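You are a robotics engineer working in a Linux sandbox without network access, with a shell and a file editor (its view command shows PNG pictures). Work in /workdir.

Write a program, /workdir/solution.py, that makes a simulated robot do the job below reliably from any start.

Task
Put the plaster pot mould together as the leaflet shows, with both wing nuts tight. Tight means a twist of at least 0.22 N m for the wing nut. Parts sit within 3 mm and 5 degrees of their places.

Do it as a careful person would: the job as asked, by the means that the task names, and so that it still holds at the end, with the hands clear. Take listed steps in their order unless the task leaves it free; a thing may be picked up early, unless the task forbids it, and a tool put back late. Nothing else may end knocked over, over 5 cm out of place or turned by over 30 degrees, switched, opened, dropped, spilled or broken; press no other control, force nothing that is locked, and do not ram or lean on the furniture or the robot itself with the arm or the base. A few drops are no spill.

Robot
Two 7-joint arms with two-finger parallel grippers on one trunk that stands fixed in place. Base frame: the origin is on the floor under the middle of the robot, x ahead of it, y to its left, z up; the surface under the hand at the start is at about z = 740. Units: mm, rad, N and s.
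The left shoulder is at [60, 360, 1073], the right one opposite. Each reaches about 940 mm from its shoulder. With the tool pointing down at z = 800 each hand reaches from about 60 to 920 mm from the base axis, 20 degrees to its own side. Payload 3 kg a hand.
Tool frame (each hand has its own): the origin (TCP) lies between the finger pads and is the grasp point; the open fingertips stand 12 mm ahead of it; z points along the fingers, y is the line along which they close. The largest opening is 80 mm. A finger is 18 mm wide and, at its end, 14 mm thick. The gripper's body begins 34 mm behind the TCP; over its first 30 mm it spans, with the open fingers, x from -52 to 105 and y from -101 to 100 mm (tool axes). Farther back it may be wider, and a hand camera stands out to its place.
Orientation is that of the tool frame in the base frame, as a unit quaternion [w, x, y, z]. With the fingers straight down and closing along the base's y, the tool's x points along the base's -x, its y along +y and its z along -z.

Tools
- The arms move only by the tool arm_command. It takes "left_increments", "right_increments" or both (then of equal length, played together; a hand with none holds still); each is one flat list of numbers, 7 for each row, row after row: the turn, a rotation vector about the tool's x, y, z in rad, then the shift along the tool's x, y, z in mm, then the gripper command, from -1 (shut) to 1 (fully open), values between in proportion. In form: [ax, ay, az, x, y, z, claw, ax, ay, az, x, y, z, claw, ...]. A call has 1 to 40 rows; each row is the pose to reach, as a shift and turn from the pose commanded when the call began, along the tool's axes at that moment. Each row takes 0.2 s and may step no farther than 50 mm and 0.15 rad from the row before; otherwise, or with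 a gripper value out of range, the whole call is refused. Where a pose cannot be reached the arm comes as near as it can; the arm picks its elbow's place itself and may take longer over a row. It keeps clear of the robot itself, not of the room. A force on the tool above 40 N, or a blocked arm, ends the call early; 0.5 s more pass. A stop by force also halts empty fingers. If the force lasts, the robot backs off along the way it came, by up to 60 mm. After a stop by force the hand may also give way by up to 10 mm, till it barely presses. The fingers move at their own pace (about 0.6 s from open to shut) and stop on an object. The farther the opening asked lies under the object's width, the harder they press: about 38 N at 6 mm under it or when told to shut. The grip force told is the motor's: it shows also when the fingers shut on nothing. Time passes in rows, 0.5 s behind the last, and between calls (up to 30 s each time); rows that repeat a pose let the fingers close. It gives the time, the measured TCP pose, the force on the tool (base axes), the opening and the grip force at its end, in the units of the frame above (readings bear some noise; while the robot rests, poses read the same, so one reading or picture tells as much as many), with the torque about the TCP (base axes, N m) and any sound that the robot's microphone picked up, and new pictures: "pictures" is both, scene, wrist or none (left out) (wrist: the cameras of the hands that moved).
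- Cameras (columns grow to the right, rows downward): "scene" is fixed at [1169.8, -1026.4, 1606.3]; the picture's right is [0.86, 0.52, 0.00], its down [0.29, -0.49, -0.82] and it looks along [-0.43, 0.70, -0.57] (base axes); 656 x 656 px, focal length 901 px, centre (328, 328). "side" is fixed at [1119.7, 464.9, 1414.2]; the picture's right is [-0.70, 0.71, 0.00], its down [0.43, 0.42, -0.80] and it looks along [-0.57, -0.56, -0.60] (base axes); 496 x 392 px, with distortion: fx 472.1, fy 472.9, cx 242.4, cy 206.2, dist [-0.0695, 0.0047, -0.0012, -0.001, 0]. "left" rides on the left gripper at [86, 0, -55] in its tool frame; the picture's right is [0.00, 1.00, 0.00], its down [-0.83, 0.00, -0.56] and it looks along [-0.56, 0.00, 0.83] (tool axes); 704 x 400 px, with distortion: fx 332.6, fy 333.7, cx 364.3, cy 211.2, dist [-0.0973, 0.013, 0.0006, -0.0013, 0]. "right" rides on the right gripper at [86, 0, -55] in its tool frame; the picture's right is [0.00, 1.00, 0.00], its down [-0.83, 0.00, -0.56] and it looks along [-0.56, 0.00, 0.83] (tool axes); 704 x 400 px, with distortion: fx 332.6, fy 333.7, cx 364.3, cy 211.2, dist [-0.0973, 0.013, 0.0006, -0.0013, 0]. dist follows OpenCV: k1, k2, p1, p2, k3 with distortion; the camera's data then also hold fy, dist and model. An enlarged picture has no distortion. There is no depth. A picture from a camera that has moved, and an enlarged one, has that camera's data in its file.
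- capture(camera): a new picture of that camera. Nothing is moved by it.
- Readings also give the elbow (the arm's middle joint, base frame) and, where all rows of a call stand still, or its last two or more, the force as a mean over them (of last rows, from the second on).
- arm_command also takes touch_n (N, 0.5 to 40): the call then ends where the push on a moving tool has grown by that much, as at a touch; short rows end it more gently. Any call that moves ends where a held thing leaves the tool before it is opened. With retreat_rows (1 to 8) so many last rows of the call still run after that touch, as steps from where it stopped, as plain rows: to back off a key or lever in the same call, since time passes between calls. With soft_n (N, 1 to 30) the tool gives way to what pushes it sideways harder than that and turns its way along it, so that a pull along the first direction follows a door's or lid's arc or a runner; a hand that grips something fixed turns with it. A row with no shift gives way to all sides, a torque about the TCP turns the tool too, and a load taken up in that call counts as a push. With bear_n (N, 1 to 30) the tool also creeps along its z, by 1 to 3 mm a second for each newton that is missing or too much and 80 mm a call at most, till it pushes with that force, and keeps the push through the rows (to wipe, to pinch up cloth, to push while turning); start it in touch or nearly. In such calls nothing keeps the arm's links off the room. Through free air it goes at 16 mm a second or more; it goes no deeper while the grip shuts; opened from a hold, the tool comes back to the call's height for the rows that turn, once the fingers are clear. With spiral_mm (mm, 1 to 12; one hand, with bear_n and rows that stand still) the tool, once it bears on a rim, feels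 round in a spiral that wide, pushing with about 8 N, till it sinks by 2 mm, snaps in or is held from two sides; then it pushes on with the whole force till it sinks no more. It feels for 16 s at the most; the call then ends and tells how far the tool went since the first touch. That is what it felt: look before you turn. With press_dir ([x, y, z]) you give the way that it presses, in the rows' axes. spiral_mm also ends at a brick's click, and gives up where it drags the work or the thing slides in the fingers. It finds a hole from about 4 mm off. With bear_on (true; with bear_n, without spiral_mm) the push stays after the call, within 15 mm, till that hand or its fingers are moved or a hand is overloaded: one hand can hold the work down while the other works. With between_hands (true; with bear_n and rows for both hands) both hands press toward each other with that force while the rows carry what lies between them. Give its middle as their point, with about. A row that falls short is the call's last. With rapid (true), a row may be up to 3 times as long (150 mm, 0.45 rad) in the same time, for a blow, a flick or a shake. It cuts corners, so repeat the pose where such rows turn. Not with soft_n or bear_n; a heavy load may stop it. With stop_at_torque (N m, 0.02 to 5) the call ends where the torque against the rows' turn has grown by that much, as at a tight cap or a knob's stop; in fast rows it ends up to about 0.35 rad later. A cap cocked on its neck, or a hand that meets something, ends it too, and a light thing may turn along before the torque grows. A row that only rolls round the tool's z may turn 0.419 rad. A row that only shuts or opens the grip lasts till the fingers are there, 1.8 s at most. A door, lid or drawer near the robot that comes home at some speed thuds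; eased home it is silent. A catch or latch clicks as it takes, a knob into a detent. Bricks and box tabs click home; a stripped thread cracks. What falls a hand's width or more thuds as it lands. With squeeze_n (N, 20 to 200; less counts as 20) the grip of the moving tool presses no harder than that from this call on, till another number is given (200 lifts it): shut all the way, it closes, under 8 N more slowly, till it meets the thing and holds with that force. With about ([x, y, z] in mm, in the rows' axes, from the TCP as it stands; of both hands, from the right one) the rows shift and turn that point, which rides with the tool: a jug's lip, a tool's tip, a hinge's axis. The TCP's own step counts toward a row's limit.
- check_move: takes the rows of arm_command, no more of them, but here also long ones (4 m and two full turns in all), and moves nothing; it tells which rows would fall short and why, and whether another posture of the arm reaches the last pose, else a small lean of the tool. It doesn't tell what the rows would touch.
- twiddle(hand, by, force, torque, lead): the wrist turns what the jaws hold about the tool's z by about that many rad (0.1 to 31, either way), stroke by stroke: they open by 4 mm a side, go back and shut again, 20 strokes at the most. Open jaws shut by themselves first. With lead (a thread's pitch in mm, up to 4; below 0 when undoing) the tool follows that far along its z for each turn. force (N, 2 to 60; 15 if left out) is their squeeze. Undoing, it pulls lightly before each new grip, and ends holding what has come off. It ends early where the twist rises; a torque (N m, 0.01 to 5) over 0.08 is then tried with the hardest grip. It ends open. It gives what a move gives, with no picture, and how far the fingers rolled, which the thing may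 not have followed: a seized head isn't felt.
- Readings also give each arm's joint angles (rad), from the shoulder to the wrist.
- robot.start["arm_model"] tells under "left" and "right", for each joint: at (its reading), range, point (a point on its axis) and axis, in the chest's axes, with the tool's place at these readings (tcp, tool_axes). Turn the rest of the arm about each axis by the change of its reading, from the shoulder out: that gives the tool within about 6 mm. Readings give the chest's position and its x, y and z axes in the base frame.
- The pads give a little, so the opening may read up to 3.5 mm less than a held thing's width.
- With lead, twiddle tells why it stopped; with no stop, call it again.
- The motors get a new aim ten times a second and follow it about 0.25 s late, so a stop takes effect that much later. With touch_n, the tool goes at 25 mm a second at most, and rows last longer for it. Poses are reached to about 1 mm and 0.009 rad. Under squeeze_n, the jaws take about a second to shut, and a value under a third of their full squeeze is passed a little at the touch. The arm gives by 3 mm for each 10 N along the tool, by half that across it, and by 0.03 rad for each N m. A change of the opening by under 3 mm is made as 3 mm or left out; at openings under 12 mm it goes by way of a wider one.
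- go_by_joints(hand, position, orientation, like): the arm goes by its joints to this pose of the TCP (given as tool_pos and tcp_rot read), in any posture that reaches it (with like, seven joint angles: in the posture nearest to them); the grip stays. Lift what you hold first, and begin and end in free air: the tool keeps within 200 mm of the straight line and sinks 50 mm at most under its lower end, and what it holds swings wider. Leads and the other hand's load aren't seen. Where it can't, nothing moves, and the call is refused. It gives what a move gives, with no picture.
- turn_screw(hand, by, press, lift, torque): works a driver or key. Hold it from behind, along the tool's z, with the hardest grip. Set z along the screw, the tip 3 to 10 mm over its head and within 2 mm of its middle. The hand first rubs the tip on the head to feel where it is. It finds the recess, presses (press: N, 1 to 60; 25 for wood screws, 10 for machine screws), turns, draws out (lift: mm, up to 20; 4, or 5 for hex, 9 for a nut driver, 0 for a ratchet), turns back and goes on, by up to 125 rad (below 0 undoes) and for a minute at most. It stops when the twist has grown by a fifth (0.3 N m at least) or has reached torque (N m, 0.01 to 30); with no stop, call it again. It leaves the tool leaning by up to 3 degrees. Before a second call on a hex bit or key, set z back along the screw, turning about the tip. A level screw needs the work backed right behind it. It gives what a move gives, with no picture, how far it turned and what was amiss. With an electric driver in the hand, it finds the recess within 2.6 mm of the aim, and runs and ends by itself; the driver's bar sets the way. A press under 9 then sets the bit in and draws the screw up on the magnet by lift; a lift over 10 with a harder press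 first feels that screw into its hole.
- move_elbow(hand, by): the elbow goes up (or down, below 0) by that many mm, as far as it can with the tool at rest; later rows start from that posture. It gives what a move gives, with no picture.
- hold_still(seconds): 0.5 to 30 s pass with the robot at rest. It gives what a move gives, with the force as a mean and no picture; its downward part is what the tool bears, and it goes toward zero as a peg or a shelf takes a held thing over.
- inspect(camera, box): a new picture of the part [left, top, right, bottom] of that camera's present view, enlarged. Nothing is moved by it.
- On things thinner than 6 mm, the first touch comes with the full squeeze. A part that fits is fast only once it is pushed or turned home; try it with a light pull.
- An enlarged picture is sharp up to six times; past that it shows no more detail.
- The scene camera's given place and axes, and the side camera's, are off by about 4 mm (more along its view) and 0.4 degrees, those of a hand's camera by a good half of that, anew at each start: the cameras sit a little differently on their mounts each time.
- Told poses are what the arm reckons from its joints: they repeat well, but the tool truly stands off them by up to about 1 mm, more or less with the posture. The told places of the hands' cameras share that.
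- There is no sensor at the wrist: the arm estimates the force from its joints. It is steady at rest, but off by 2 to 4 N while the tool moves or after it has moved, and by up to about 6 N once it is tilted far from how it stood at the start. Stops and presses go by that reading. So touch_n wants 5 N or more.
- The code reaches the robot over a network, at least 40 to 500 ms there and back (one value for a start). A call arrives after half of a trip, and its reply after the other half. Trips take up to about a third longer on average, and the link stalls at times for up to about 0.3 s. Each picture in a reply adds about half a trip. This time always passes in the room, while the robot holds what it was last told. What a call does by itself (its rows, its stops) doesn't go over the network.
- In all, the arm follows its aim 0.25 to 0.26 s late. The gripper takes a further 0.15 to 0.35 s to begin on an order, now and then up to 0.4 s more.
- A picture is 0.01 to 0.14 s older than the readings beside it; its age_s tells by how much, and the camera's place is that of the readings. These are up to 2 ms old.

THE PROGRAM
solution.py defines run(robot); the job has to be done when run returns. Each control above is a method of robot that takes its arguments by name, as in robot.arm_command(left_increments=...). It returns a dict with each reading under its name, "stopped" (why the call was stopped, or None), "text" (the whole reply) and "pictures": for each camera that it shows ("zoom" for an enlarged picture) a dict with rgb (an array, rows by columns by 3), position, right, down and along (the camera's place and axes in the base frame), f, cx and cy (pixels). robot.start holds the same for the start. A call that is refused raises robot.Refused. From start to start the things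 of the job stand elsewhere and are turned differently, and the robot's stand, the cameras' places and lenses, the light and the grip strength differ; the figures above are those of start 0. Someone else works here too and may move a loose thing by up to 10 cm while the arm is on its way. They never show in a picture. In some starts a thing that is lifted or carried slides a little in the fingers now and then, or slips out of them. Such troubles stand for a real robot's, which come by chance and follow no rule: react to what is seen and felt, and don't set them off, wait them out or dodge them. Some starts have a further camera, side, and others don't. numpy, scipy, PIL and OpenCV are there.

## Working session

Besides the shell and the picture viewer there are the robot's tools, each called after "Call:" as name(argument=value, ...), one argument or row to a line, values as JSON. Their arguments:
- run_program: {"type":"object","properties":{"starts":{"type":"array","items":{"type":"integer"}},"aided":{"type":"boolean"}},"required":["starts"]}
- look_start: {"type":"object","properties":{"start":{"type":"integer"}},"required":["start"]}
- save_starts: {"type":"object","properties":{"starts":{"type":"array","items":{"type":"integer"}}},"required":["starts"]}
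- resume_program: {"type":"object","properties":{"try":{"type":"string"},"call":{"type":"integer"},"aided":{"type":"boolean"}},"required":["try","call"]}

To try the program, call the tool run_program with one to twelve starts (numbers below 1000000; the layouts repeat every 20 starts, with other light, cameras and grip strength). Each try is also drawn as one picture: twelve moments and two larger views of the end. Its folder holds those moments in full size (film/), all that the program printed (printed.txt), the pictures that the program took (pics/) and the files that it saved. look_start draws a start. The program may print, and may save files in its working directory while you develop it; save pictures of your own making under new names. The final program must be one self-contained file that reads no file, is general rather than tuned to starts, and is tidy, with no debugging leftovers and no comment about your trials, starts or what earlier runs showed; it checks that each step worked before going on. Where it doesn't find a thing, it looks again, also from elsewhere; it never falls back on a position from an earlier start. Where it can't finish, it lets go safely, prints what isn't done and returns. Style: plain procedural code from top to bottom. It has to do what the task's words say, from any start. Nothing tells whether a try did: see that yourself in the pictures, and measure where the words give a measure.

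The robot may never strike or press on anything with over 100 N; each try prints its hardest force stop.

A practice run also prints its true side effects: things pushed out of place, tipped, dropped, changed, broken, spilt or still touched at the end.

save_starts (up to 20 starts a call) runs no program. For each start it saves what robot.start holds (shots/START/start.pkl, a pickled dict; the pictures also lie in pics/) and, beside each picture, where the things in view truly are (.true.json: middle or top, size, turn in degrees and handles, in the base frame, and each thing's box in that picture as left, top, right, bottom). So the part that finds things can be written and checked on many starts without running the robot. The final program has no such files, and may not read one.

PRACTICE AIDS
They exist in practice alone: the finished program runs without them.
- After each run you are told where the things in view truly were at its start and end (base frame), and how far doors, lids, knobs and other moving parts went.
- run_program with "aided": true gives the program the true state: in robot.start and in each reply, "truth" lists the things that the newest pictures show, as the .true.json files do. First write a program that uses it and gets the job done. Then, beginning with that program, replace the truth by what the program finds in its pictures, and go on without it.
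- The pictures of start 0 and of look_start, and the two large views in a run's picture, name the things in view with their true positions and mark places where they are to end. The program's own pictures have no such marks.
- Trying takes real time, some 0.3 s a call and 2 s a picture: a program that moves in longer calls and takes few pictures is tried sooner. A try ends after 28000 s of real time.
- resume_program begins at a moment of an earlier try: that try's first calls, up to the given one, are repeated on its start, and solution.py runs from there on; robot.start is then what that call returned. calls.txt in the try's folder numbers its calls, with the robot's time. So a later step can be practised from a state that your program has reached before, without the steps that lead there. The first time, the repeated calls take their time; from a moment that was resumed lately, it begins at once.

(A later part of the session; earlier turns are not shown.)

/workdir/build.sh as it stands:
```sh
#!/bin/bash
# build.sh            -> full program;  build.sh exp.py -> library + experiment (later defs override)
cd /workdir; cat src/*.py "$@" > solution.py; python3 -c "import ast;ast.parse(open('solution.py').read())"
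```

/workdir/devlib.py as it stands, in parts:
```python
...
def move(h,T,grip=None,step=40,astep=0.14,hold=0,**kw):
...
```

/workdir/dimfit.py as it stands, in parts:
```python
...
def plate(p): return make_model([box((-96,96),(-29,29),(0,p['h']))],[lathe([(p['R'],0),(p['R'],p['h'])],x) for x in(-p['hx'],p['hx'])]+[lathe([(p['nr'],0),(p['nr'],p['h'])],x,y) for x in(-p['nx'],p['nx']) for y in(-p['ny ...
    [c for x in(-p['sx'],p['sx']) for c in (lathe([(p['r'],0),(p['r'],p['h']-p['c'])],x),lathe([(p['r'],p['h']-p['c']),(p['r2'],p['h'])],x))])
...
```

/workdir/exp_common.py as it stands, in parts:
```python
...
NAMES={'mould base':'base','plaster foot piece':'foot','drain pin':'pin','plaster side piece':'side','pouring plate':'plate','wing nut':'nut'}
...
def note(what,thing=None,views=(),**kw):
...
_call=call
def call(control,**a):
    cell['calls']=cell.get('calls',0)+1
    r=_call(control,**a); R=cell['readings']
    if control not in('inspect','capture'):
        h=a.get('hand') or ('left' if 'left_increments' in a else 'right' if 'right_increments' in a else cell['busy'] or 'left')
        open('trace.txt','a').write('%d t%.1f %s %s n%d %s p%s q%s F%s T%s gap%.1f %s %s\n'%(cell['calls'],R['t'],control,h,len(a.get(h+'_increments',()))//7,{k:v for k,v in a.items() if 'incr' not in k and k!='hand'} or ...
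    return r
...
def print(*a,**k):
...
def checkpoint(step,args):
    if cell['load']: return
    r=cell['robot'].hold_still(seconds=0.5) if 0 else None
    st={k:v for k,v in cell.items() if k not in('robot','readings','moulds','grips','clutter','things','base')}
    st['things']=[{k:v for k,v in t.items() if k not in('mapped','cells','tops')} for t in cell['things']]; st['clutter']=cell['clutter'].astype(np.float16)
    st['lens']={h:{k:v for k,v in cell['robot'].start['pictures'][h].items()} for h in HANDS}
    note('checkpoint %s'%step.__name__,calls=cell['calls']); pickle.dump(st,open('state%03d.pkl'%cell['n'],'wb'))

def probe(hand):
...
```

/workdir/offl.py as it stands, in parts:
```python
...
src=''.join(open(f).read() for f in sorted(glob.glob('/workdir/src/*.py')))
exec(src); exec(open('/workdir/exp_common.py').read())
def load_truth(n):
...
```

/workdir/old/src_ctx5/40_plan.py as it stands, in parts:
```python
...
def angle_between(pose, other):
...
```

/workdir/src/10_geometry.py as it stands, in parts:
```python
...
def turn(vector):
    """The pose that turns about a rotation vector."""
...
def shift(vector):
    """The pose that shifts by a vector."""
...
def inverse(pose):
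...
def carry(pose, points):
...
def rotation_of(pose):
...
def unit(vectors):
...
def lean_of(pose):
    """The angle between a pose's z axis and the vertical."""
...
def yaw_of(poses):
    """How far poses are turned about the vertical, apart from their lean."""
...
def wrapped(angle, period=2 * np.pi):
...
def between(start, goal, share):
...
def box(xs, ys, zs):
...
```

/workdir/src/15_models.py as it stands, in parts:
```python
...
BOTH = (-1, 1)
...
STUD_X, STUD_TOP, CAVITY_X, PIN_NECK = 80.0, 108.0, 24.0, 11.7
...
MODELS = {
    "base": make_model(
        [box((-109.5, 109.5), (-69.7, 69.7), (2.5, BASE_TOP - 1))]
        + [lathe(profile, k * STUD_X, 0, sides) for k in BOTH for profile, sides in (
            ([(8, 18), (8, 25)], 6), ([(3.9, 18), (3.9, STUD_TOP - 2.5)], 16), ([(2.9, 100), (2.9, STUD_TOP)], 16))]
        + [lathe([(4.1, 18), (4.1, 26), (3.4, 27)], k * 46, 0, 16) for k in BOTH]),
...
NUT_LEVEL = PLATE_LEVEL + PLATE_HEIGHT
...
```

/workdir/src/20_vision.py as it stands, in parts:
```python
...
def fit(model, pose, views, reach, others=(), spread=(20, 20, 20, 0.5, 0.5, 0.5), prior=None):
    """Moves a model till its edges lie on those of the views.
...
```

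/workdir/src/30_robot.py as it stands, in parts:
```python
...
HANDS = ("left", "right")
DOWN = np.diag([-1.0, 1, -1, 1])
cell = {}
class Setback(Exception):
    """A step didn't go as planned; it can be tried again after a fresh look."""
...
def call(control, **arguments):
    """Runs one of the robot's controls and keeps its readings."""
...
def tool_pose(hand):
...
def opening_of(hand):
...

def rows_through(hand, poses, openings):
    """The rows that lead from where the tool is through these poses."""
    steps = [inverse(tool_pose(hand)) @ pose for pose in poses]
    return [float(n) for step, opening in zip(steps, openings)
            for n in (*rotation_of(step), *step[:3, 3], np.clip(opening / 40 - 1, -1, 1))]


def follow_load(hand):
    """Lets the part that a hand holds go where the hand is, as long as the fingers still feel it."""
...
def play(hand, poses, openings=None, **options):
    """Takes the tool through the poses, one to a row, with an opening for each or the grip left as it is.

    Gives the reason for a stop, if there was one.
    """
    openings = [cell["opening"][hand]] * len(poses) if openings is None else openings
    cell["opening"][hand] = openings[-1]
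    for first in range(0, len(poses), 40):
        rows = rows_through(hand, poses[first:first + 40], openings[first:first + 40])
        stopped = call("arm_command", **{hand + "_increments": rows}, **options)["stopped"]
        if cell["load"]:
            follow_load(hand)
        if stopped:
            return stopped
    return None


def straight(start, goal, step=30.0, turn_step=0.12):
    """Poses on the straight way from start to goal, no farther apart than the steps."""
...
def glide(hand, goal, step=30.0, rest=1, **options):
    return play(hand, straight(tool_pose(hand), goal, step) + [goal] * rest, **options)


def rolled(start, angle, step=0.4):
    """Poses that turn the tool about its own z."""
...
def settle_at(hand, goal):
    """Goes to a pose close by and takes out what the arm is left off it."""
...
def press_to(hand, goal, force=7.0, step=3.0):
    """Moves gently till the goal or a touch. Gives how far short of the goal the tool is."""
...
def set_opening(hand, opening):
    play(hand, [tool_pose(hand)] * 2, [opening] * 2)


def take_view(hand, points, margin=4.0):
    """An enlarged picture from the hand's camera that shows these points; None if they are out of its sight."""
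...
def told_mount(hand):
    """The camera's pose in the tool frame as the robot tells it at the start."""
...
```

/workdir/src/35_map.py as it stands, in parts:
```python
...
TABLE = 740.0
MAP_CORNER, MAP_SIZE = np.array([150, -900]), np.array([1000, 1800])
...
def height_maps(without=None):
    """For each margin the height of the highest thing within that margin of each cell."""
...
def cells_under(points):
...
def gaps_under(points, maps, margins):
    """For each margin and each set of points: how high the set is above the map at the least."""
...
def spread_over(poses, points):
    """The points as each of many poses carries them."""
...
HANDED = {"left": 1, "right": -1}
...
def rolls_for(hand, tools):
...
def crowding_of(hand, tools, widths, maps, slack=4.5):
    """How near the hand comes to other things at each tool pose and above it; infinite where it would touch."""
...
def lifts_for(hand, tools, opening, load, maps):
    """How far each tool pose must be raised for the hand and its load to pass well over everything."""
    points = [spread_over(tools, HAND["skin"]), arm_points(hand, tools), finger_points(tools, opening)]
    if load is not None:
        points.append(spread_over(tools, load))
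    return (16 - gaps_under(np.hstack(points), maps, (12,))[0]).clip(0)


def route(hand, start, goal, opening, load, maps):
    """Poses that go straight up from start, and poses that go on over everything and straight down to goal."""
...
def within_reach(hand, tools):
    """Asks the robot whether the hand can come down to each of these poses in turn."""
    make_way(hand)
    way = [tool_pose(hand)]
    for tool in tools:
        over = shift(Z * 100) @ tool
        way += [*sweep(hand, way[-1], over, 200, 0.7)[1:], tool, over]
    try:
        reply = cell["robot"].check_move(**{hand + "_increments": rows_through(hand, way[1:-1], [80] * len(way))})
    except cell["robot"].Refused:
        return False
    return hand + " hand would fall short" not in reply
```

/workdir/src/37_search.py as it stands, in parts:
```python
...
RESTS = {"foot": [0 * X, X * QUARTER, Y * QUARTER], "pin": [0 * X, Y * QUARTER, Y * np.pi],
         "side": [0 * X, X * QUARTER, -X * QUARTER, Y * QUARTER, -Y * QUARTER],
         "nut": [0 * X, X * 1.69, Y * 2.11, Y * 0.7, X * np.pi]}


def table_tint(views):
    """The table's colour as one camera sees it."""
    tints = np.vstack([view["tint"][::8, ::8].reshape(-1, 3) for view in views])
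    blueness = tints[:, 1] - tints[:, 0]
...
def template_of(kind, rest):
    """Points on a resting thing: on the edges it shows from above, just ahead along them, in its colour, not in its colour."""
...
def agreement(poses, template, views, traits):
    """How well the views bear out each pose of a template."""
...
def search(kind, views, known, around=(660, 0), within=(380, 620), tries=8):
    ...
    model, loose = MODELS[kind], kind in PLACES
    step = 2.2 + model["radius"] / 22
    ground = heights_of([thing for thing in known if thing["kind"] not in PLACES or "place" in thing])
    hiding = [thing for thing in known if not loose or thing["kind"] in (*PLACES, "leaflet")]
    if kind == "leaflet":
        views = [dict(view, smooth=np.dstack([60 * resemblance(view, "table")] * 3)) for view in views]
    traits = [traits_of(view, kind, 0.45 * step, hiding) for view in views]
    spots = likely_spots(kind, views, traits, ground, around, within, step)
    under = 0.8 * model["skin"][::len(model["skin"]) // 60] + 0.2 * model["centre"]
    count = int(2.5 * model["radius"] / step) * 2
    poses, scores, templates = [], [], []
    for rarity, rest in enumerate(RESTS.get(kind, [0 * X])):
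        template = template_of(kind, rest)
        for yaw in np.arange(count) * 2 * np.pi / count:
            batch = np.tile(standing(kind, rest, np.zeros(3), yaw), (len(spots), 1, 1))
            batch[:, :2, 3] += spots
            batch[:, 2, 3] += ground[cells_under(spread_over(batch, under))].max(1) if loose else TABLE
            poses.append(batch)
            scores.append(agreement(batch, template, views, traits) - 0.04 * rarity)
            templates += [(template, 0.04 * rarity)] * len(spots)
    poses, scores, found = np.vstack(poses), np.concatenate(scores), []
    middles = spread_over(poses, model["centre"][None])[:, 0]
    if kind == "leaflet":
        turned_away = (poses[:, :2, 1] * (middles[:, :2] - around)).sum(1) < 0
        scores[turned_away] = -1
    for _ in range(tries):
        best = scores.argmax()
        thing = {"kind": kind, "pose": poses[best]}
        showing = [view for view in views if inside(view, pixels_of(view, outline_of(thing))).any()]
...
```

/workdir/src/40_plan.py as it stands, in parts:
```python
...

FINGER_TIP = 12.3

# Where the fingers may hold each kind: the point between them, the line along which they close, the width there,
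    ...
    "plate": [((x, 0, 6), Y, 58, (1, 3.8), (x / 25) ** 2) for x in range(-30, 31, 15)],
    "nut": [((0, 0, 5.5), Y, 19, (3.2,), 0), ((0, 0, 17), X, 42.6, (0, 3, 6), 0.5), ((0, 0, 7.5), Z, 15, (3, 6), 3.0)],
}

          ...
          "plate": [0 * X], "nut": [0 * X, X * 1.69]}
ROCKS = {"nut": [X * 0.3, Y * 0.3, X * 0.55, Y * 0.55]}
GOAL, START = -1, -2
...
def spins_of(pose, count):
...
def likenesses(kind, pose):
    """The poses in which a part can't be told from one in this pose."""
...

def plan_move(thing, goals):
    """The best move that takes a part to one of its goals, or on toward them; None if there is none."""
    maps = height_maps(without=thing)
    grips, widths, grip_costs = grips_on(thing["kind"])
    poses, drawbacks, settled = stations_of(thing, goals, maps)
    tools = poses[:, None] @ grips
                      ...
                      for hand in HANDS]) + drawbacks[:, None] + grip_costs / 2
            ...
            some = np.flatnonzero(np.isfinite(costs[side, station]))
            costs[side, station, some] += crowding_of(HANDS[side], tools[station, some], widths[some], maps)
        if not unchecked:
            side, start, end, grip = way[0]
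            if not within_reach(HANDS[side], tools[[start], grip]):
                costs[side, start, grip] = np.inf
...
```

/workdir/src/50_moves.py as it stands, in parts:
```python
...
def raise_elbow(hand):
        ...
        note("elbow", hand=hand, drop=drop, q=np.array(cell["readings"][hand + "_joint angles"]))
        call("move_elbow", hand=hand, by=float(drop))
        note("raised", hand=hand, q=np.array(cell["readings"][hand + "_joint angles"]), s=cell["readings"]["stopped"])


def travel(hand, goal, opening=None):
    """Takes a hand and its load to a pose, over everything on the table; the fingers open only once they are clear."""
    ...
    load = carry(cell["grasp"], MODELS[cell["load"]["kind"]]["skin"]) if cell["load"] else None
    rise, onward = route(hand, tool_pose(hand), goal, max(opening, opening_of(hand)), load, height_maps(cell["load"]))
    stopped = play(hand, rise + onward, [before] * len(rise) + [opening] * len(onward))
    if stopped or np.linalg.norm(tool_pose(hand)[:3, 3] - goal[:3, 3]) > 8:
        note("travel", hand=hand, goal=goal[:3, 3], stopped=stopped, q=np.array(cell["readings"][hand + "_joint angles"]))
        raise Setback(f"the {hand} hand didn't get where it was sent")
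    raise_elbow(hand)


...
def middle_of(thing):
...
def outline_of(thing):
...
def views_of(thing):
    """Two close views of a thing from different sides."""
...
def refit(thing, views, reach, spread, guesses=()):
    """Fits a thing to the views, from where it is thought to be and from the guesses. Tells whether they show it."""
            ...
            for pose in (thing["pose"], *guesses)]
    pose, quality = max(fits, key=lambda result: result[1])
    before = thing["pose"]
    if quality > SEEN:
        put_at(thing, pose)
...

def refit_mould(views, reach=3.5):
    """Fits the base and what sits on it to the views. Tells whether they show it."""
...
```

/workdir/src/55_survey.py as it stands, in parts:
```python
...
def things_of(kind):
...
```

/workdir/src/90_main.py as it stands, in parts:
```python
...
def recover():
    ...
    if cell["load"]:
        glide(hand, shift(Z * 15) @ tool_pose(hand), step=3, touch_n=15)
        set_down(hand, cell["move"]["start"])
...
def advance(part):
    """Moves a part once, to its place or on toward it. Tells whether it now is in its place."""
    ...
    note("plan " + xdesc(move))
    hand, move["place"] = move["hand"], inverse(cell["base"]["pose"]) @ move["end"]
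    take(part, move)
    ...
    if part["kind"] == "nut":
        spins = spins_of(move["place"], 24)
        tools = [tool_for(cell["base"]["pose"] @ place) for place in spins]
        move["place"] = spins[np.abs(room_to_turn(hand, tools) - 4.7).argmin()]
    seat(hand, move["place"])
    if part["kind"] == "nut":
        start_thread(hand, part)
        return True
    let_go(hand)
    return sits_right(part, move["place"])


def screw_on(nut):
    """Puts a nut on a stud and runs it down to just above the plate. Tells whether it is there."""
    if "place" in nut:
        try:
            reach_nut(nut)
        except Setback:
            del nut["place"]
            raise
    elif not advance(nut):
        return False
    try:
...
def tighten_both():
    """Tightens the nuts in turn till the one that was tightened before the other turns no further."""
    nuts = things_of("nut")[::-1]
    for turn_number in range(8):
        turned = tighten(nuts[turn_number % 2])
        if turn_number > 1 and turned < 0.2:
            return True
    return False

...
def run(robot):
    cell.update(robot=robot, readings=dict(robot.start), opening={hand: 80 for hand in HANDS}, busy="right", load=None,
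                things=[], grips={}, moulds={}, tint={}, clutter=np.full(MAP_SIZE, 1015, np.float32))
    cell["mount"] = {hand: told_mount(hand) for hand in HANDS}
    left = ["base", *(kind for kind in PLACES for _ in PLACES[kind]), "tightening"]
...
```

View /workdir/tmp/lay.png

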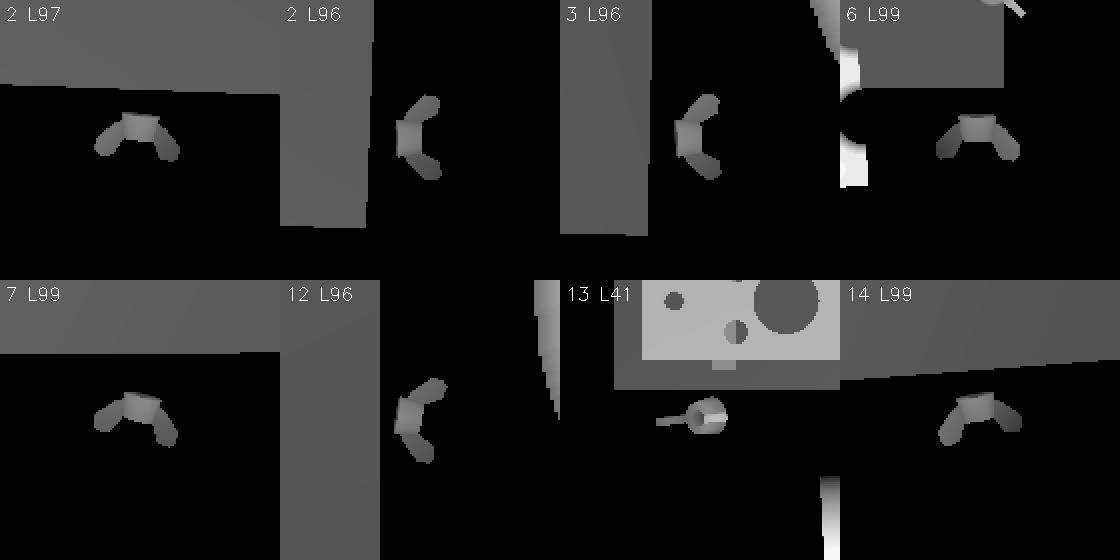

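```bash
cd /workdir; cat > tmp/edit8.py <<'E'
import re
def sub(f,a,b,n=1):
    s=open('src/'+f).read(); assert s.count(a)>=1,(f,a); 
    if n==1: assert s.count(a)==1,(f,a,s.count(a))
    open('src/'+f,'w').write(s.replace(a,b))
# ---- A aim tracking
sub('30_robot.py','''def rows_through(hand, poses, openings):
    """The rows that lead from where the tool is through these poses."""
    steps = [inverse(tool_pose(hand)) @ pose for pose in poses]
''','''def aim_of(hand):
    """The pose that the arm is trying to hold; the tool comes to rest a few tenths of a millimetre off it."""
    return cell["aim"][hand]


def update_aim(hand, poses, stopped):
    """After a move through these poses, weighs where the tool was sent against where it is."""
    here, goal = tool_pose(hand), poses[-1]
    far, off = (np.linalg.norm(pose[:3, 3] - goal[:3, 3]) for pose in (aim_of(hand), here))
    steady = not stopped and far < 60 and off < 1.5 and angle_between(here, goal) < 0.02
    cell["aim"][hand] = between(goal, here, 0.4) if steady else here


def rows_through(hand, poses, openings):
    """The rows that lead from where the tool is through these poses."""
    steps = [inverse(aim_of(hand)) @ pose for pose in poses]
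''')
sub('30_robot.py','''        if cell["load"]:
            follow_load(hand)
        if stopped:''','''        update_aim(hand, poses[first:first + 40], stopped)
        if cell["load"]:
            follow_load(hand)
        if stopped:''')
sub('30_robot.py','straight(tool_pose(hand), goal, step)','straight(aim_of(hand), goal, step)')
sub('30_robot.py','play(hand, [tool_pose(hand)] * 2, [opening] * 2)','play(hand, [aim_of(hand)] * 2, [opening] * 2)')
sub('35_map.py','way = [tool_pose(hand)]','way = [aim_of(hand)]')
sub('35_map.py','return (16 - gaps_under(','return (cell["headroom"] - gaps_under(')
sub('50_moves.py','route(hand, tool_pose(hand), goal,','route(hand, aim_of(hand), goal,')
sub('50_moves.py','''        call("move_elbow", hand=hand, by=float(drop))
''','''        call("move_elbow", hand=hand, by=float(drop))
        cell["aim"][hand] = tool_pose(hand)
''')
sub('50_moves.py','''    stopped = play(hand, rise + onward, [before] * len(rise) + [opening] * len(onward))
''','''    stopped = play(hand, rise + onward, [before] * len(rise) + [opening] * len(onward))
    if stopped:
        cell["headroom"] = min(cell["headroom"] + 12, 40)
''')
sub('50_moves.py','''    pose, quality = max(fits, key=lambda result: result[1])
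    before = thing["pose"]
''','''    pose, quality = max(fits, key=lambda result: result[1] + 0.03 * (result is fits[0]))
    before = thing["pose"]
''')
sub('90_main.py','''things=[], grips={}, moulds={}, tint={}, clutter=np.full(MAP_SIZE, 1015, np.float32))
    cell["mount"] = {hand: told_mount(hand) for hand in HANDS}''','''things=[], grips={}, moulds={}, tint={}, clutter=np.full(MAP_SIZE, 1015, np.float32), headroom=16)
    cell.update(mount={hand: told_mount(hand) for hand in HANDS}, aim={hand: tool_pose(hand) for hand in HANDS})''')
# ---- D search
sub('37_search.py','''         "nut": [0 * X, X * 1.69, Y * 2.11, Y * 0.7, X * np.pi]}
''','''         "nut": [0 * X, X * 1.69, Y * 2.11, Y * 0.7, X * np.pi]}

# Further turns in which a nut is found: lying with one wing tip down, or leaning on an edge.
SLUMPS = {"nut": [rotation_of(turn(X * 1.69) @ turn(Z * k * 0.24)) for k in BOTH]
                 + [turn(Z * heading)[:3, 0] * 0.55 for heading in (0, 0.8, -0.8)]}
''')
sub('37_search.py','''    under = 0.8 * model["skin"][::len(model["skin"]) // 60] + 0.2 * model["centre"]
''','''    under = model["skin"][::len(model["skin"]) // 80]
''')
sub('37_search.py','''    for rarity, rest in enumerate(RESTS.get(kind, [0 * X])):
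        template = template_of(kind, rest)
''','''    for rank, rest in enumerate(RESTS.get(kind, [0 * X]) + SLUMPS.get(kind, [])):
        template, doubt = template_of(kind, rest), 0.04 * rank if rank < 5 else 0.08
''')
sub('37_search.py','''            batch[:, 2, 3] += ground[cells_under(spread_over(batch, under))].max(1) if loose else TABLE
            poses.append(batch)
            scores.append(agreement(batch, template, views, traits) - 0.04 * rarity)
            templates += [(template, 0.04 * rarity)] * len(spots)
''','''            points = spread_over(batch, under)
            beneath = ground[cells_under(0.8 * points + 0.2 * points.mean(1, keepdims=True))]
            batch[:, 2, 3] += (beneath - points[..., 2]).max(1).clip(TABLE) if loose else TABLE
            poses.append(batch)
            scores.append(agreement(batch, template, views, traits) - doubt)
            templates += [(template, doubt)] * len(spots)
''')
# ---- D plan
sub('40_plan.py','FINGER_TIP = 12.3\n','FINGER_TIP, WING_SPAN = 12.3, 42.6\n')
sub('40_plan.py','''    "nut": [((0, 0, 5.5), Y, 19, (3.2,), 0), ((0, 0, 17), X, 42.6, (0, 3, 6), 0.5), ((0, 0, 7.5), Z, 15, (3, 6), 3.0)],
''','''    "nut": [((0, 0, 5.5), Y, 19, (3.2,), 0), ((0, 0, 12.5), X, WING_SPAN, (-0.5, 1.5, 3.5, 5.5), 0.5),
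            ((0, 0, 7.5), Z, 15, (-2, 1, 4), 3.0)],
''')
sub('40_plan.py','[X * 0.3, Y * 0.3, X * 0.55, Y * 0.55]','[X * 0.3, Y * 0.3, X * 0.55, Y * 0.55, Y * 0.8]')
sub('40_plan.py','''def plan_move(thing, goals):''','''def sight_blocked(hand, tools, point, maps):
    """For each tool pose whether something stands between the hand's camera and a point."""
    rays = np.linspace((tools @ cell["mount"][hand])[:, :3, 3], point, 50, axis=1)[:, :40]
    return gaps_under(rays, maps, (4,))[0] < 0


def plan_move(thing, goals):''')
sub('40_plan.py','''            costs[side, station, some] += crowding_of(HANDS[side], tools[station, some], widths[some], maps)
''','''            costs[side, station, some] += crowding_of(HANDS[side], tools[station, some], widths[some], maps)
            if thing["kind"] == "pin":
                costs[side, station, some] += 2 * sight_blocked(HANDS[side], tools[station, some], poses[station, :3, 3] + 15 * Z, maps)
''')
E
python3 tmp/edit8.py
cat > src/58_handling.py <<'E'


# ---------------------------------------------------------------- taking and placing

# How each kind comes to its place: two offsets from it at which the hand looks, and one from which it feels its way.
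APPROACHES = {"foot": [(0, 0, 100), (0, 0, 14), (0, 0, 10)], "pin": [(0, 0, 85), (0, 0, 18), (0, 0, 14)],
              "side": [(0, 4, 75), (0, 4, 14), (0, 0.7, 7)], "plate": [(0, 60, 45), (0, 0, 30), (0, 0, 23)],
              "nut": [(0, 0, 35), (0, 0, 9), (0, 0, 5)]}


def way_out(tool):
    """The direction nearest to straight up in which the fingers slide off what is between them."""
    return unit(Z - tool[:3, 1] * tool[2, 1])


def widest_opening(hand, tool, width, thing):
    """The opening, as generous as the things around allow, with which to come down on a part."""
    maps = height_maps(without=thing)
    slacks = [slack for slack in (10, 7, 4.5) if width + 2 * slack <= 80]
    crowding = [crowding_of(hand, tool[None], np.array([width]), maps, slack)[0] for slack in slacks]
    return width + 2 * slacks[int(np.argmin(crowding)) if np.isfinite(crowding[-1]) else -1]


def draw_off(hand, opening):
    """Opens the fingers so far and draws them off what they held."""
    cell["load"] = None
    set_opening(hand, opening)
    glide(hand, shift(way_out(aim_of(hand)) * 30) @ aim_of(hand), step=8, rest=0)


def let_go(hand):
    draw_off(hand, widest_opening(hand, tool_pose(hand), cell["move"]["width"], cell["load"]))


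def take(part, move):
    """Grips a part as the move says and lifts it."""
    hand, width = move["hand"], move["width"]
    part["pose"] = min(likenesses(part["kind"], part["pose"]), key=lambda pose: angle_between(pose, move["start"]))
    tool = move["start"] @ move["grip"]
    grip, opening = inverse(part["pose"]) @ tool, widest_opening(hand, tool, width, part)
    travel(hand, shift(way_out(tool) * 45) @ tool, opening)
    view = take_view(hand, outline_of(part), margin=8)
    height = part["pose"][2, 3]
    if view and not refit(part, [view], 3, (1, 1, 0.3, 0.005, 0.005, 0.02)):
        raise Setback(f"the {part['kind']} is no longer where it was")
    tool = shift(Z * (height - part["pose"][2, 3])) @ part["pose"] @ grip
    settle_at(hand, shift(way_out(tool) * 30) @ tool)
    # The tip of a lying nut's wing rests on the ground, so the fingertips have to go right down to that.
    deeper = 3.5 * (width == WING_SPAN)
    short = press_to(hand, shift(-Z * deeper) @ tool, step=4) - deeper
    if short < 2.5:
        set_opening(hand, 0)
    note("gripped", hand=hand, short=short, width=width)
    if short >= 2.5 or abs(opening_of(hand) - width + 1.5) > 3.5:
        draw_off(hand, opening)
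        raise Setback(f"the fingers missed the {part['kind']}")
    cell.update(load=part, move=move, grasp=inverse(tool_pose(hand)) @ part["pose"])
    glide(hand, shift(Z * 20) @ aim_of(hand), step=7, rest=0)


def tool_for(pose):
    """Where the tool must be for the held part to have this pose."""
    return pose @ inverse(cell["grasp"])


def measure_load(hand, view):
    """Sees how the part lies in the hand, where it may have turned or slid. Tells whether the view shows it."""
    part, tool = cell["load"], tool_pose(hand)
    guesses = [tool @ shift(Z * slide) @ turn(Y * pivot) @ inverse(cell["move"]["grip"])
               for slide in (0, 5, 10) for pivot in (-0.25, 0, 0.25)]
    if part["kind"] == "nut":
        guesses += [part["pose"] @ turn(Z * k * 0.45) for k in BOTH]
    shown = refit(part, [view], 4, (2, 2, 2, 0.05, 0.05, 0.05), guesses)
    cell["grasp"] = inverse(tool) @ part["pose"]
    return shown


def set_down(hand, pose):
    """Stands the held part on the table in this pose."""
    travel(hand, tool_for(shift(Z * 25) @ pose))
    if measure_load(hand, take_view(hand, outline_of(cell["load"]), margin=12)):
        settle_at(hand, tool_for(shift(Z * 8) @ pose))
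    short = press_to(hand, tool_for(shift(-Z * 3) @ pose), force=6, step=2)
    note("down", cell["load"], hand=hand, short=short)
    let_go(hand)


def bring_over(hand, place, first=False):
    """Brings the held part over its place, high up at first and then close, and sees part and mould in one picture."""
    part = cell["load"]
    offset = APPROACHES[part["kind"]][0 if first else 1]
    (travel if first else settle_at)(hand, tool_for(cell["base"]["pose"] @ place @ shift(offset)))
    around = carry(cell["base"]["pose"] @ place, box((-25, 25), (-25, 25), (-8, 0)))
    view = take_view(hand, np.vstack([outline_of(part), around]), margin=10)
    if not measure_load(hand, view) and first:
        raise Setback(f"the {part['kind']} isn't to be seen in the fingers")
    if not refit_mould([view], 4 if first else 2) and first:
        raise Setback("the mould is no longer where it was")


def lower_into(hand, place):
    """Lowers the held part into its place till it touches. Gives how far above its place it then is."""
    part, pose = cell["load"], cell["base"]["pose"] @ place
    settle_at(hand, tool_for(pose @ shift(APPROACHES[part["kind"]][2])))
    press_to(hand, tool_for(shift(-Z * 2.5) @ pose), step=2.5)
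    note("touch", hand=hand, off=part["pose"][:3, 3] - pose[:3, 3])
    return part["pose"][2, 3] - pose[2, 3]


def seat(hand, place):
    """Puts the held part into its place on the base, feeling for the way in if it catches."""
    part = cell["load"]
    bring_over(hand, place, first=True)
    for attempt in range(3):
        bring_over(hand, place)
        high = lower_into(hand, place)
        if attempt and high > 1.7:
            before = tool_pose(hand)
            play(hand, [aim_of(hand)] * 2, bear_n=8, spiral_mm=3, press_dir=[float(n) for n in -before[2, :3]])
            high -= before[2, 3] - tool_pose(hand)[2, 3]
            note("spiral", hand=hand, high=high)
        if high < 1.7:
            return
        glide(hand, shift(Z * max(APPROACHES[part["kind"]][1][2] - high, 3)) @ aim_of(hand), step=5)
    raise Setback(f"the {part['kind']} doesn't go into its place")


def misplacement(part, place):
    """How far a part is from a place on the base, as a share of what is still right."""
    there = cell["base"]["pose"] @ place
    apart = np.linalg.norm(middle_of(part) - carry(there, MODELS[part["kind"]]["centre"]))
    turned = lean_of(part["pose"]) if part["kind"] == "pin" else angle_between(part["pose"], there)
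    return max(apart / 2.2, turned / 0.07)


def sits_right(part, place):
    """Looks whether a part that was let go sits in its place; if so, it belongs to the mould from now on."""
    views = views_of(part)
    shown = refit(part, views, 3, (2, 2, 2, 0.03, 0.03, 0.03))
    refit_mould(views)
    note("sits", part, off=(inverse(cell["base"]["pose"] @ place) @ part["pose"])[:3, 3], share=misplacement(part, place))
    if shown and misplacement(part, place) < 1:
        part.update(place=place, pose=cell["base"]["pose"] @ place)
    return "place" in part
E
cat > src/60_nuts.py <<'E'


# ---------------------------------------------------------------- the wing nuts

PITCH, THREAD_START, NUT_GRIP, WINGS_FREE, TIGHT = 1.25, 7.5, 14.8, 56.0, 0.45


def height_of(nut):
    """How high a nut on its stud is above the plate."""
    return nut["place"][2, 3] - NUT_LEVEL


def note_on_stud(nut, pose):
    """Takes a nut's height and turn from a pose, and the rest from its stud."""
    seen = inverse(cell["base"]["pose"]) @ pose
    nut["place"] = shift([np.sign(seen[0, 3]) * STUD_X, 0, seen[2, 3]]) @ turn(Z * yaw_of(seen))
    nut["pose"] = cell["base"]["pose"] @ nut["place"]


def found_on_stud(nut, views):
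    """Fits a nut on its stud to views, if need be at any height and turn. Tells whether they show it there."""
    views, stud = [view for view in views if view], shift(-Z * height_of(nut)) @ nut["pose"]
    expected = [nut["pose"] @ turn(Z * lag) for lag in (-0.25, 0, 0.25, 0.5, 0.75)]
    anyhow = [stud @ shift(Z * height) @ turn(Z * k * np.pi / 12) for height in (1, 4, 7, 10) for k in range(12)]
    fits = []
    for guesses in (expected, anyhow):
        fits += [fit(MODELS["nut"], guess, views, 2.5, spread=(0.3, 0.3, 2, 0.01, 0.01, 0.15)) for guess in guesses]
        pose, quality = max(fits, key=lambda result: result[1])
        if quality > 0.5:
            break
    note("nut", dict(nut, pose=pose), views, q=quality, n=len(fits), high=pose[2, 3] - stud[2, 3],
         off=pose[:2, 3] - nut["pose"][:2, 3], lag=wrapped(yaw_of(pose) - yaw_of(nut["pose"]), np.pi))
    if quality < 0.4 or np.linalg.norm(pose[:2, 3] - stud[:2, 3]) > 2.5:
        return False
    note_on_stud(nut, pose)
    return True


def see_nut(hand, nut):
    """Measures the height and the turn of a nut on its stud, and where the mould now stands."""
    view = take_view(hand, carry(nut["pose"], box((-36, 36), (-36, 36), (-8, 22))))
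    if not refit_mould([view]):
        raise Setback("the mould is no longer where it was")
    if not found_on_stud(nut, [view]):
        raise Setback("a wing nut isn't to be seen on its stud")
    # The mould follows the fingers, so they keep to one axis rather than to each new sighting.
    if "axis" not in nut or np.linalg.norm(nut["axis"] - nut["pose"][:2, 3]) > 2.5:
        nut["axis"] = nut["pose"][:2, 3].copy()


def room_to_turn(hand, tools):
    """About how far the wrist can turn a nut on from each of these tool poses."""
    return HANDED[hand] * rolls_for(hand, tools) + 2.5


def stroke_start(hand, nut):
    """The tool pose across the nut's boss from which the wrist has room for half a turn."""
    level = nut["pose"][2, 3] + NUT_GRIP - min(height_of(nut), 0)
    tools = [shift([*nut.get("axis", nut["pose"][:2, 3]), level]) @ turn(Z * yaw) @ DOWN
             for yaw in yaw_of(nut["pose"]) + np.array([0, np.pi])]
    return tools[np.abs(room_to_turn(hand, tools) - 3.6).argmin()]


def open_round_nut(hand):
    if cell["opening"][hand] < WINGS_FREE:
        set_opening(hand, WINGS_FREE)


def regrip(hand, nut):
    """Lets go of a nut, turns back round it and grips it for the next stroke."""
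    open_round_nut(hand)
    start = stroke_start(hand, nut)
    back = np.subtract(*room_to_turn(hand, [aim_of(hand), start]))
    way = [*straight(aim_of(hand), start @ turn(-Z * back)), *rolled(start @ turn(-Z * back), back), start]
    if play(hand, way + [start] * 2, [WINGS_FREE] * len(way) + [0] * 2) or not 13.5 < opening_of(hand) < 21:
        note("regrip", hand=hand)
        raise Setback("the fingers missed the wing nut")


def stroke(hand, nut, most, step, **options):
    """Grips a nut anew and turns it on by so much at most. Gives how far the hand turned and why it stopped."""
    regrip(hand, nut)
    start = tool_pose(hand)
    angle = min(most, room_to_turn(hand, [start])[0])
    stopped = play(hand, rolled(aim_of(hand), angle, step), **options)
    turned = angle / 2 + wrapped(yaw_of(start @ DOWN) - yaw_of(tool_pose(hand) @ DOWN) - angle / 2)
    note_on_stud(nut, shift(-Z * PITCH * turned / (2 * np.pi)) @ nut["pose"] @ turn(-Z * turned))
    note("stroke", hand=hand, turned=turned, high=height_of(nut), s=stopped and stopped[-40:], e=tool_pose(hand)[:2, 3] - nut["axis"])
    return turned, stopped


def start_thread(hand, place):
    """Sets the held nut on the tip of a stud, gives it its first turn under a light push and lets go of it."""
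    nut, spins = cell["load"], spins_of(place, 24)
    place = spins[np.abs(room_to_turn(hand, [tool_for(cell["base"]["pose"] @ spin) for spin in spins]) - 4.7).argmin()]
    bring_over(hand, place, first=True)
    bring_over(hand, place)
    stud = cell["base"]["pose"] @ place
    try:
        lower_into(hand, place)
        stopped = play(hand, rolled(aim_of(hand), min(room_to_turn(hand, [aim_of(hand)])[0], 4.7), 0.2), bear_n=4)
        note("thread", nut, hand=hand, high=nut["pose"][2, 3] - stud[2, 3], s=stopped)
        seen = measure_load(hand, take_view(hand, outline_of(nut), margin=10))
    except Setback:
        nut["pose"], seen = stud, False
    # A nut that the stud has caught would take the mould along if it were lifted again.
    if seen and np.linalg.norm(nut["pose"][:2, 3] - stud[:2, 3]) > 3.5:
        raise Setback("the wing nut missed its stud")
    cell["load"] = None
    note_on_stud(nut, nut["pose"])
    nut["hand"] = hand
    nut.pop("axis", None)
    open_round_nut(hand)


def run_down(nut, leave=0.8):
    """Turns a nut down its stud till it is so high above the plate, and sees that it follows."""
    hand, stalls = nut["hand"], 0
    see_nut(hand, nut)
    while height_of(nut) > leave + 0.15:
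        before = height_of(nut)
        for _ in range(1 if before > 6 else 3):
            left = (height_of(nut) - leave) / PITCH * 2 * np.pi
            if left > 0.5 and stroke(hand, nut, min(left, np.pi), 0.4, **({"bear_n": 4} if before > 6 or stalls else {}))[1]:
                raise Setback("a wing nut jams on its stud")
        expected = height_of(nut)
        see_nut(hand, nut)
        stalls = stalls + 1 if height_of(nut) - expected > max(0.45, 0.6 * (before - expected)) else 0
        if stalls > 2:
            raise Setback("a wing nut doesn't run down its stud")


def reach_nut(nut):
    """Brings the open fingers down round a nut on its stud."""
    hand = nut["hand"]
    nut.pop("axis", None)
    travel(hand, shift(Z * 28) @ stroke_start(hand, nut), WINGS_FREE)
    see_nut(hand, nut)
    settle_at(hand, shift(Z * 22) @ stroke_start(hand, nut))
    if press_to(hand, stroke_start(hand, nut), step=5) > 2.5:
        raise Setback("the fingers don't get round the wing nut")
    del nut["axis"]


def tighten(nut):
    """Turns a nut on till its wings bear on the fingers and resist firmly. Gives how far it turned."""
    hand, total = nut["hand"], 0.0
    reach_nut(nut)
    try:
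        see_nut(hand, nut)
        for _ in range(14):
            turned, stopped = stroke(hand, nut, 1.3, 0.04, stop_at_torque=TIGHT)
            expected = yaw_of(nut["pose"])
            see_nut(hand, nut)
            lag = wrapped(yaw_of(nut["pose"]) - expected, np.pi)
            total += turned - lag
            note("tighten", hand=hand, total=total, lag=lag)
            if stopped and lag > 0.25:
                probe(hand)
                return total
        raise Setback("a wing nut turns without getting tight")
    finally:
        draw_off(hand, WINGS_FREE)
E
cat > tmp/edit8b.py <<'E'
exec(open('tmp/edit8.py').read().split('# ---- A')[0])
sub('90_main.py','''        spins = spins_of(move["place"], 24)
        tools = [tool_for(cell["base"]["pose"] @ place) for place in spins]
        move["place"] = spins[np.abs(room_to_turn(hand, tools) - 4.7).argmin()]
    seat(hand, move["place"])
    if part["kind"] == "nut":
        start_thread(hand, part)
        return True
    let_go(hand)
    return sits_right(part, move["place"])
''','''        start_thread(hand, place)
        return True
    seat(hand, place)
    let_go(hand)
    return sits_right(part, place)
''')
sub('90_main.py','hand, move["place"] = move["hand"],','hand, place = move["hand"],')
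sub('90_main.py','''    if "place" in nut:
        try:
            reach_nut(nut)
        except Setback:
            del nut["place"]
            raise
    elif not advance(nut):
''','''    if "place" in nut and not found_on_stud(nut, views_of(nut)):
        del nut["place"]
    if "place" in nut:
        reach_nut(nut)
    elif not advance(nut):
''')
sub('90_main.py','''    """Tightens the nuts in turn till the one that was tightened before the other turns no further."""
    nuts = things_of("nut")[::-1]
    for turn_number in range(8):
        turned = tighten(nuts[turn_number % 2])
        if turn_number > 1 and turned < 0.2:
            return True
''','''    """Tightens the nuts in turn till neither turns any further."""
    turns = []
    for nut in things_of("nut")[::-1] * 4:
        turns.append(tighten(nut))
        if len(turns) > 2 and max(turns[-2:]) < 0.2:
            return True
''')
sub('90_main.py','glide(hand, shift(Z * 15) @ tool_pose(hand), step=3','glide(hand, shift(Z * 15) @ aim_of(hand), step=3')
E
python3 tmp/edit8b.py; sed -i 's/^cell\[.busy.\]=None/cell["busy"]=None; cell["headroom"]=16; cell["mount"]=pickle.load(open("surveys\/0.pkl","rb"))["mount"]/' t_plan.py
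(OMP_NUM_THREADS=1 python3 t_det.py 13 7 2 > tmp/d1.txt 2>&1 &  OMP_NUM_THREADS=1 python3 t_det.py 6 3 12 14 > tmp/d2.txt 2>&1; wait); cat tmp/d1.txt tmp/d2.txt
```

```text
13 52s  ra 1.61(1.16) bl 1.62(1.20) ba 1.74(1.19) pl 1.95(0.65) le 1.18(0.45) fo 1.93(1.28) si 1.90(1.89) si 1.89(0.91) pi 1.34(1.16) pi 1.16(0.87) nu 1.43(1.20) nu 1.20(0.87)[1/63 L32]
7 49s  ra 1.61(1.30) bl 1.78(1.65) ba 1.70(0.82) pl 1.83(0.55) le 1.28(0.62) fo 1.81(1.48) si 1.90(1.80) si 1.80(0.98) pi 1.11(0.98) pi 0.98(0.87) nu 1.29(1.10) nu 1.10(0.81)[2/140 L99]
2 44s  ra 1.57(1.32) bl 1.93(1.24) ba 1.84(1.03) pl 1.79(0.62) le 1.13(0.72) fo 1.87(1.14) si 1.77(1.73) si 1.73(1.14) pi 1.09(1.00) pi 1.00(0.98) nu 1.35(1.29)[1/165 L97] nu 1.29(0.87)
6 52s  ra 1.54(1.17) bl 1.69(1.22) ba 1.86(0.84) pl 1.84(0.56) le 1.22(0.89) fo 1.86(1.08) si 1.85(1.79) si 1.79(1.12) pi 1.30(1.28) pi 1.28(0.87) nu 1.33(1.32) nu 1.32(0.98)[2/15 L99]
3 46s  ra 1.64(1.16) bl 1.79(1.07) ba 1.87(1.05) pl 1.98(0.76) le 1.30(0.57) fo 1.92(1.14) si 1.92(1.83) si 1.83(1.09) pi 1.36(1.08) pi 1.08(0.92) nu 1.43(1.29) nu 1.29(0.86)[0/167 L96]
12 41s  ra 1.53(1.08) bl 1.78(1.03) ba 1.85(0.80) pl 1.99(0.80) le 1.21(0.56) fo 1.94(1.15) si 1.95(1.92) si 1.92(1.09) pi 1.25(1.22) pi 1.22(0.73) nu 1.42(1.24) nu 1.24(0.81)
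14 41s  ra 1.68(1.08) bl 1.76(1.60) ba 1.80(0.78) pl 1.93(0.76) le 1.30(0.45) fo 1.98(1.25) si 1.91(1.79) si 1.79(0.99) pi 1.35(1.33) pi 1.33(0.90) nu 1.45(1.43) nu 1.43(0.76)[2/164 L99]
```

```bash
cd /workdir; (OMP_NUM_THREADS=1 python3 t_plan.py 13 7 2 0 > tmp/d1.txt 2>&1 &  OMP_NUM_THREADS=1 python3 t_plan.py 6 3 12 14 > tmp/d2.txt 2>&1; wait); cat tmp/d1.txt tmp/d2.txt | cut -c1-150; python3 -c "
import pickle
for n in (7,13):
  d=pickle.load(open('surveys/%d.pkl'%n,'rb'))
  for t in d['truth']:
    if t['name']=='wing nut': print(n,t)"
```

```text
== start 13
nut 0.5s l w43 g[ 0.  5. 22.] pitch 17>30 roll 0.8>1.8 stop [570. 260. 749.] lean 0
nut 0.3s l w19 g[ 0.  0. 15.] pitch 0>-0 roll 0.5>1.1 FINAL [677. -30. 848.] lean 0
== start 7
nut 1.1s l w43 g[ 0.  9. 15.] pitch -22>43 roll 1.4>-0.3 stop [447.   5. 745.] lean 32
nut 0.2s l w19 g[ 0.  0. 15.] pitch 0>0 roll 1.0>0.8 FINAL [742.  57. 847.] lean 0
== start 2
pin 1.8s l w12 g[-13.   0.  21.] pitch -3>0 roll 0.9>-0.2 stop [482. 333. 746.] lean 90
pin 0.5s l w12 g[ 9.  0. 30.] pitch 45>-45 roll 0.1>-0.6 FINAL [655. 175. 770.] lean 0
nut 2.6s r w43 g[ 0. 13. 14.] pitch -14>51 roll 1.4>-0.1 stop [ 450. -194.  745.] lean 32
nut 0.3s r w19 g[ 0.  0. 15.] pitch 0>-0 roll 1.2>1.4 FINAL [554. 151. 847.] lean 0
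nut 1.1s r w43 g[ 0.  9. 18.] pitch 37>-28 roll 2.3>-1.2 stop [455.  27. 745.] lean 32
nut 0.3s l w19 g[ 0.  0. 15.] pitch 0>0 roll -0.6>-1.3 FINAL [710. 188. 848.] lean 0
== start 0
pin 1.4s r w12 g[-9.  0. 21.] pitch 1>0 roll -0.6>-0.6 stop [ 570. -285.  755.] lean 90
pin 0.5s r w12 g[-9.  0. 30.] pitch 45>-45 roll -0.3>-0.5 FINAL [662. -79. 770.] lean 0
side 0.3s l w46 g[33. 24. 23.] pitch 46>-45 roll 2.5>-0.6 stop [816.  76. 798.] lean 90
side 0.2s r w29 g[ 3. 14. 37.] pitch 52>-37 roll -1.7>-1.9 FINAL [638. -77. 782.] lean 0
== start 6
nut 2.7s r w43 g[ 0. 13. 14.] pitch -14>51 roll 1.1>1.7 stop [485. -43. 745.] lean 32
nut 0.3s l w19 g[ 0.  0. 15.] pitch 0>0 roll -0.5>-1.3 FINAL [727. 152. 848.] lean 0
== start 3
pin 0.4s l w12 g[ 9.  0. 30.] pitch 44>-45 roll 2.1>-0.2 FINAL [664.  39. 770.] lean 0
nut 1.4s r w43 g[ 0. 10. 17.] pitch 29>-36 roll 2.1>-1.3 stop [ 573. -275.  754.] lean 32
nut 0.3s r w19 g[ 0.  0. 15.] pitch 0>-0 roll 0.4>1.0 FINAL [717.  58. 848.] lean 0
== start 12
nut 1.8s r w43 g[ 0. 12. 17.] pitch 28>-36 roll 2.3>-1.0 stop [ 590. -326.  754.] lean 32
nut 0.3s r w19 g[ 0.  0. 15.] pitch 0>-0 roll 0.9>-0.4 FINAL [636.  74. 848.] lean 0
== start 14
nut 1.0s l w43 g[ 0.  9. 18.] pitch 37>-28 roll -1.1>0.7 stop [ 497. -265.  745.] lean 32
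nut 0.3s r w19 g[ 0.  0. 15.] pitch 0>0 roll 0.5>1.4 FINAL [727.  -3. 847.] lean 0
7 {'name': 'wing nut', 'centre': [638.0, -268.0, 760.0], 'size': [43.0, 19.0, 22.0], 'yaw': 136.0, 'tilt': 0, 'foot_top_z': [749.0, 771.0]}
7 {'name': 'wing nut', 'centre': [559.0, -150.0, 747.0], 'size': [43.0, 19.0, 22.0], 'yaw': 71.0, 'tilt': 121, 'foot_top_z': [734.0, 761.0]}
13 {'name': 'wing nut', 'centre': [457.0, 327.0, 754.0], 'size': [43.0, 19.0, 22.0], 'yaw': 96.0, 'tilt': 33, 'foot_top_z': [736.0, 773.0]}
13 {'name': 'wing nut', 'centre': [646.0, 250.0, 760.0], 'size': [43.0, 19.0, 22.0], 'yaw': 16.0, 'tilt': 0, 'foot_top_z': [749.0, 771.0]}
```

```bash
cd /workdir; sed -i 's/"nut": \[0 \* X, X \* 1.69, Y \* 2.11, Y \* 0.7, X \* np.pi\]/"nut": [0 * X, X * 1.69, X * 2.11, Y * 0.7, X * np.pi]/' src/37_search.py; sed -i 's/\[X \* 0.3, Y \* 0.3, X \* 0.55, Y \* 0.55, Y \* 0.8\]/[X * 0.3, Y * 0.3, X * 0.55, Y * 0.55]/' src/40_plan.py; OMP_NUM_THREADS=1 python3 t_det.py 7; OMP_NUM_THREADS=1 python3 t_plan.py 7
python3 - <<'E'
s=open('/workdir/exp_common.py').read()
s=s.replace('''    r=_call(control,**a); R=cell['readings']
''','''    r=_call(control,**a); R=cell['readings']
    if control=='inspect' and 'base' in cell: xwatch(r.get('truth') or [])
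''')
s+='''
def xwatch(truth):
    b=[t for t in truth if t['name']=='mould base']; seen=cell.setdefault('watch',{})
    B=cell['base']['pose']
    for t in truth:
        k=NAMES.get(t['name'])
        if not k: continue
        p=carry(inverse(B),t['centre'])
        if abs(p[0])<110 and abs(p[1])<40:
            key=k+('' if k in('base','foot','plate') else '%+d'%np.sign(p[1 if k=='side' else 0])); v=(*t['centre'],t['tilt'])
            if key not in seen or np.abs(np.subtract(v,seen[key])).max()>(1.5 if k!='nut' else 5):
                seen[key]=v; open('log.txt','a').write('   TRUE t%.0f %s %s rel %s\\n'%(cell['readings']['t'],key,v,p.round(1)))
'''
s=s.replace("st={k:v for k,v in cell.items() if k not in('robot','readings','moulds','grips','clutter','things','base')}","st={k:v for k,v in cell.items() if k not in('robot','readings','moulds','grips','clutter','things','base','watch')}")
open('/workdir/exp_common.py','w').write(s)
E
./build.sh exp_common.py
```

```text
7 53s  ra 1.61(1.30) bl 1.78(1.65) ba 1.70(0.82) pl 1.83(0.55) le 1.28(0.62) fo 1.81(1.48) si 1.90(1.80) si 1.80(0.98) pi 1.11(0.98) pi 0.98(0.87) nu 1.29(1.18) nu 1.18(0.83)[1/120 L119]
== start 7
nut 1.4s l w43 g[ 0. 13. 12.] pitch -29>58 roll 1.4>-0.9 stop [ 635. -103.  754.] lean 32
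nut 0.2s l w19 g[ 0.  0. 15.] pitch 0>0 roll 0.4>0.8 FINAL [742.  57. 847.] lean 0
```

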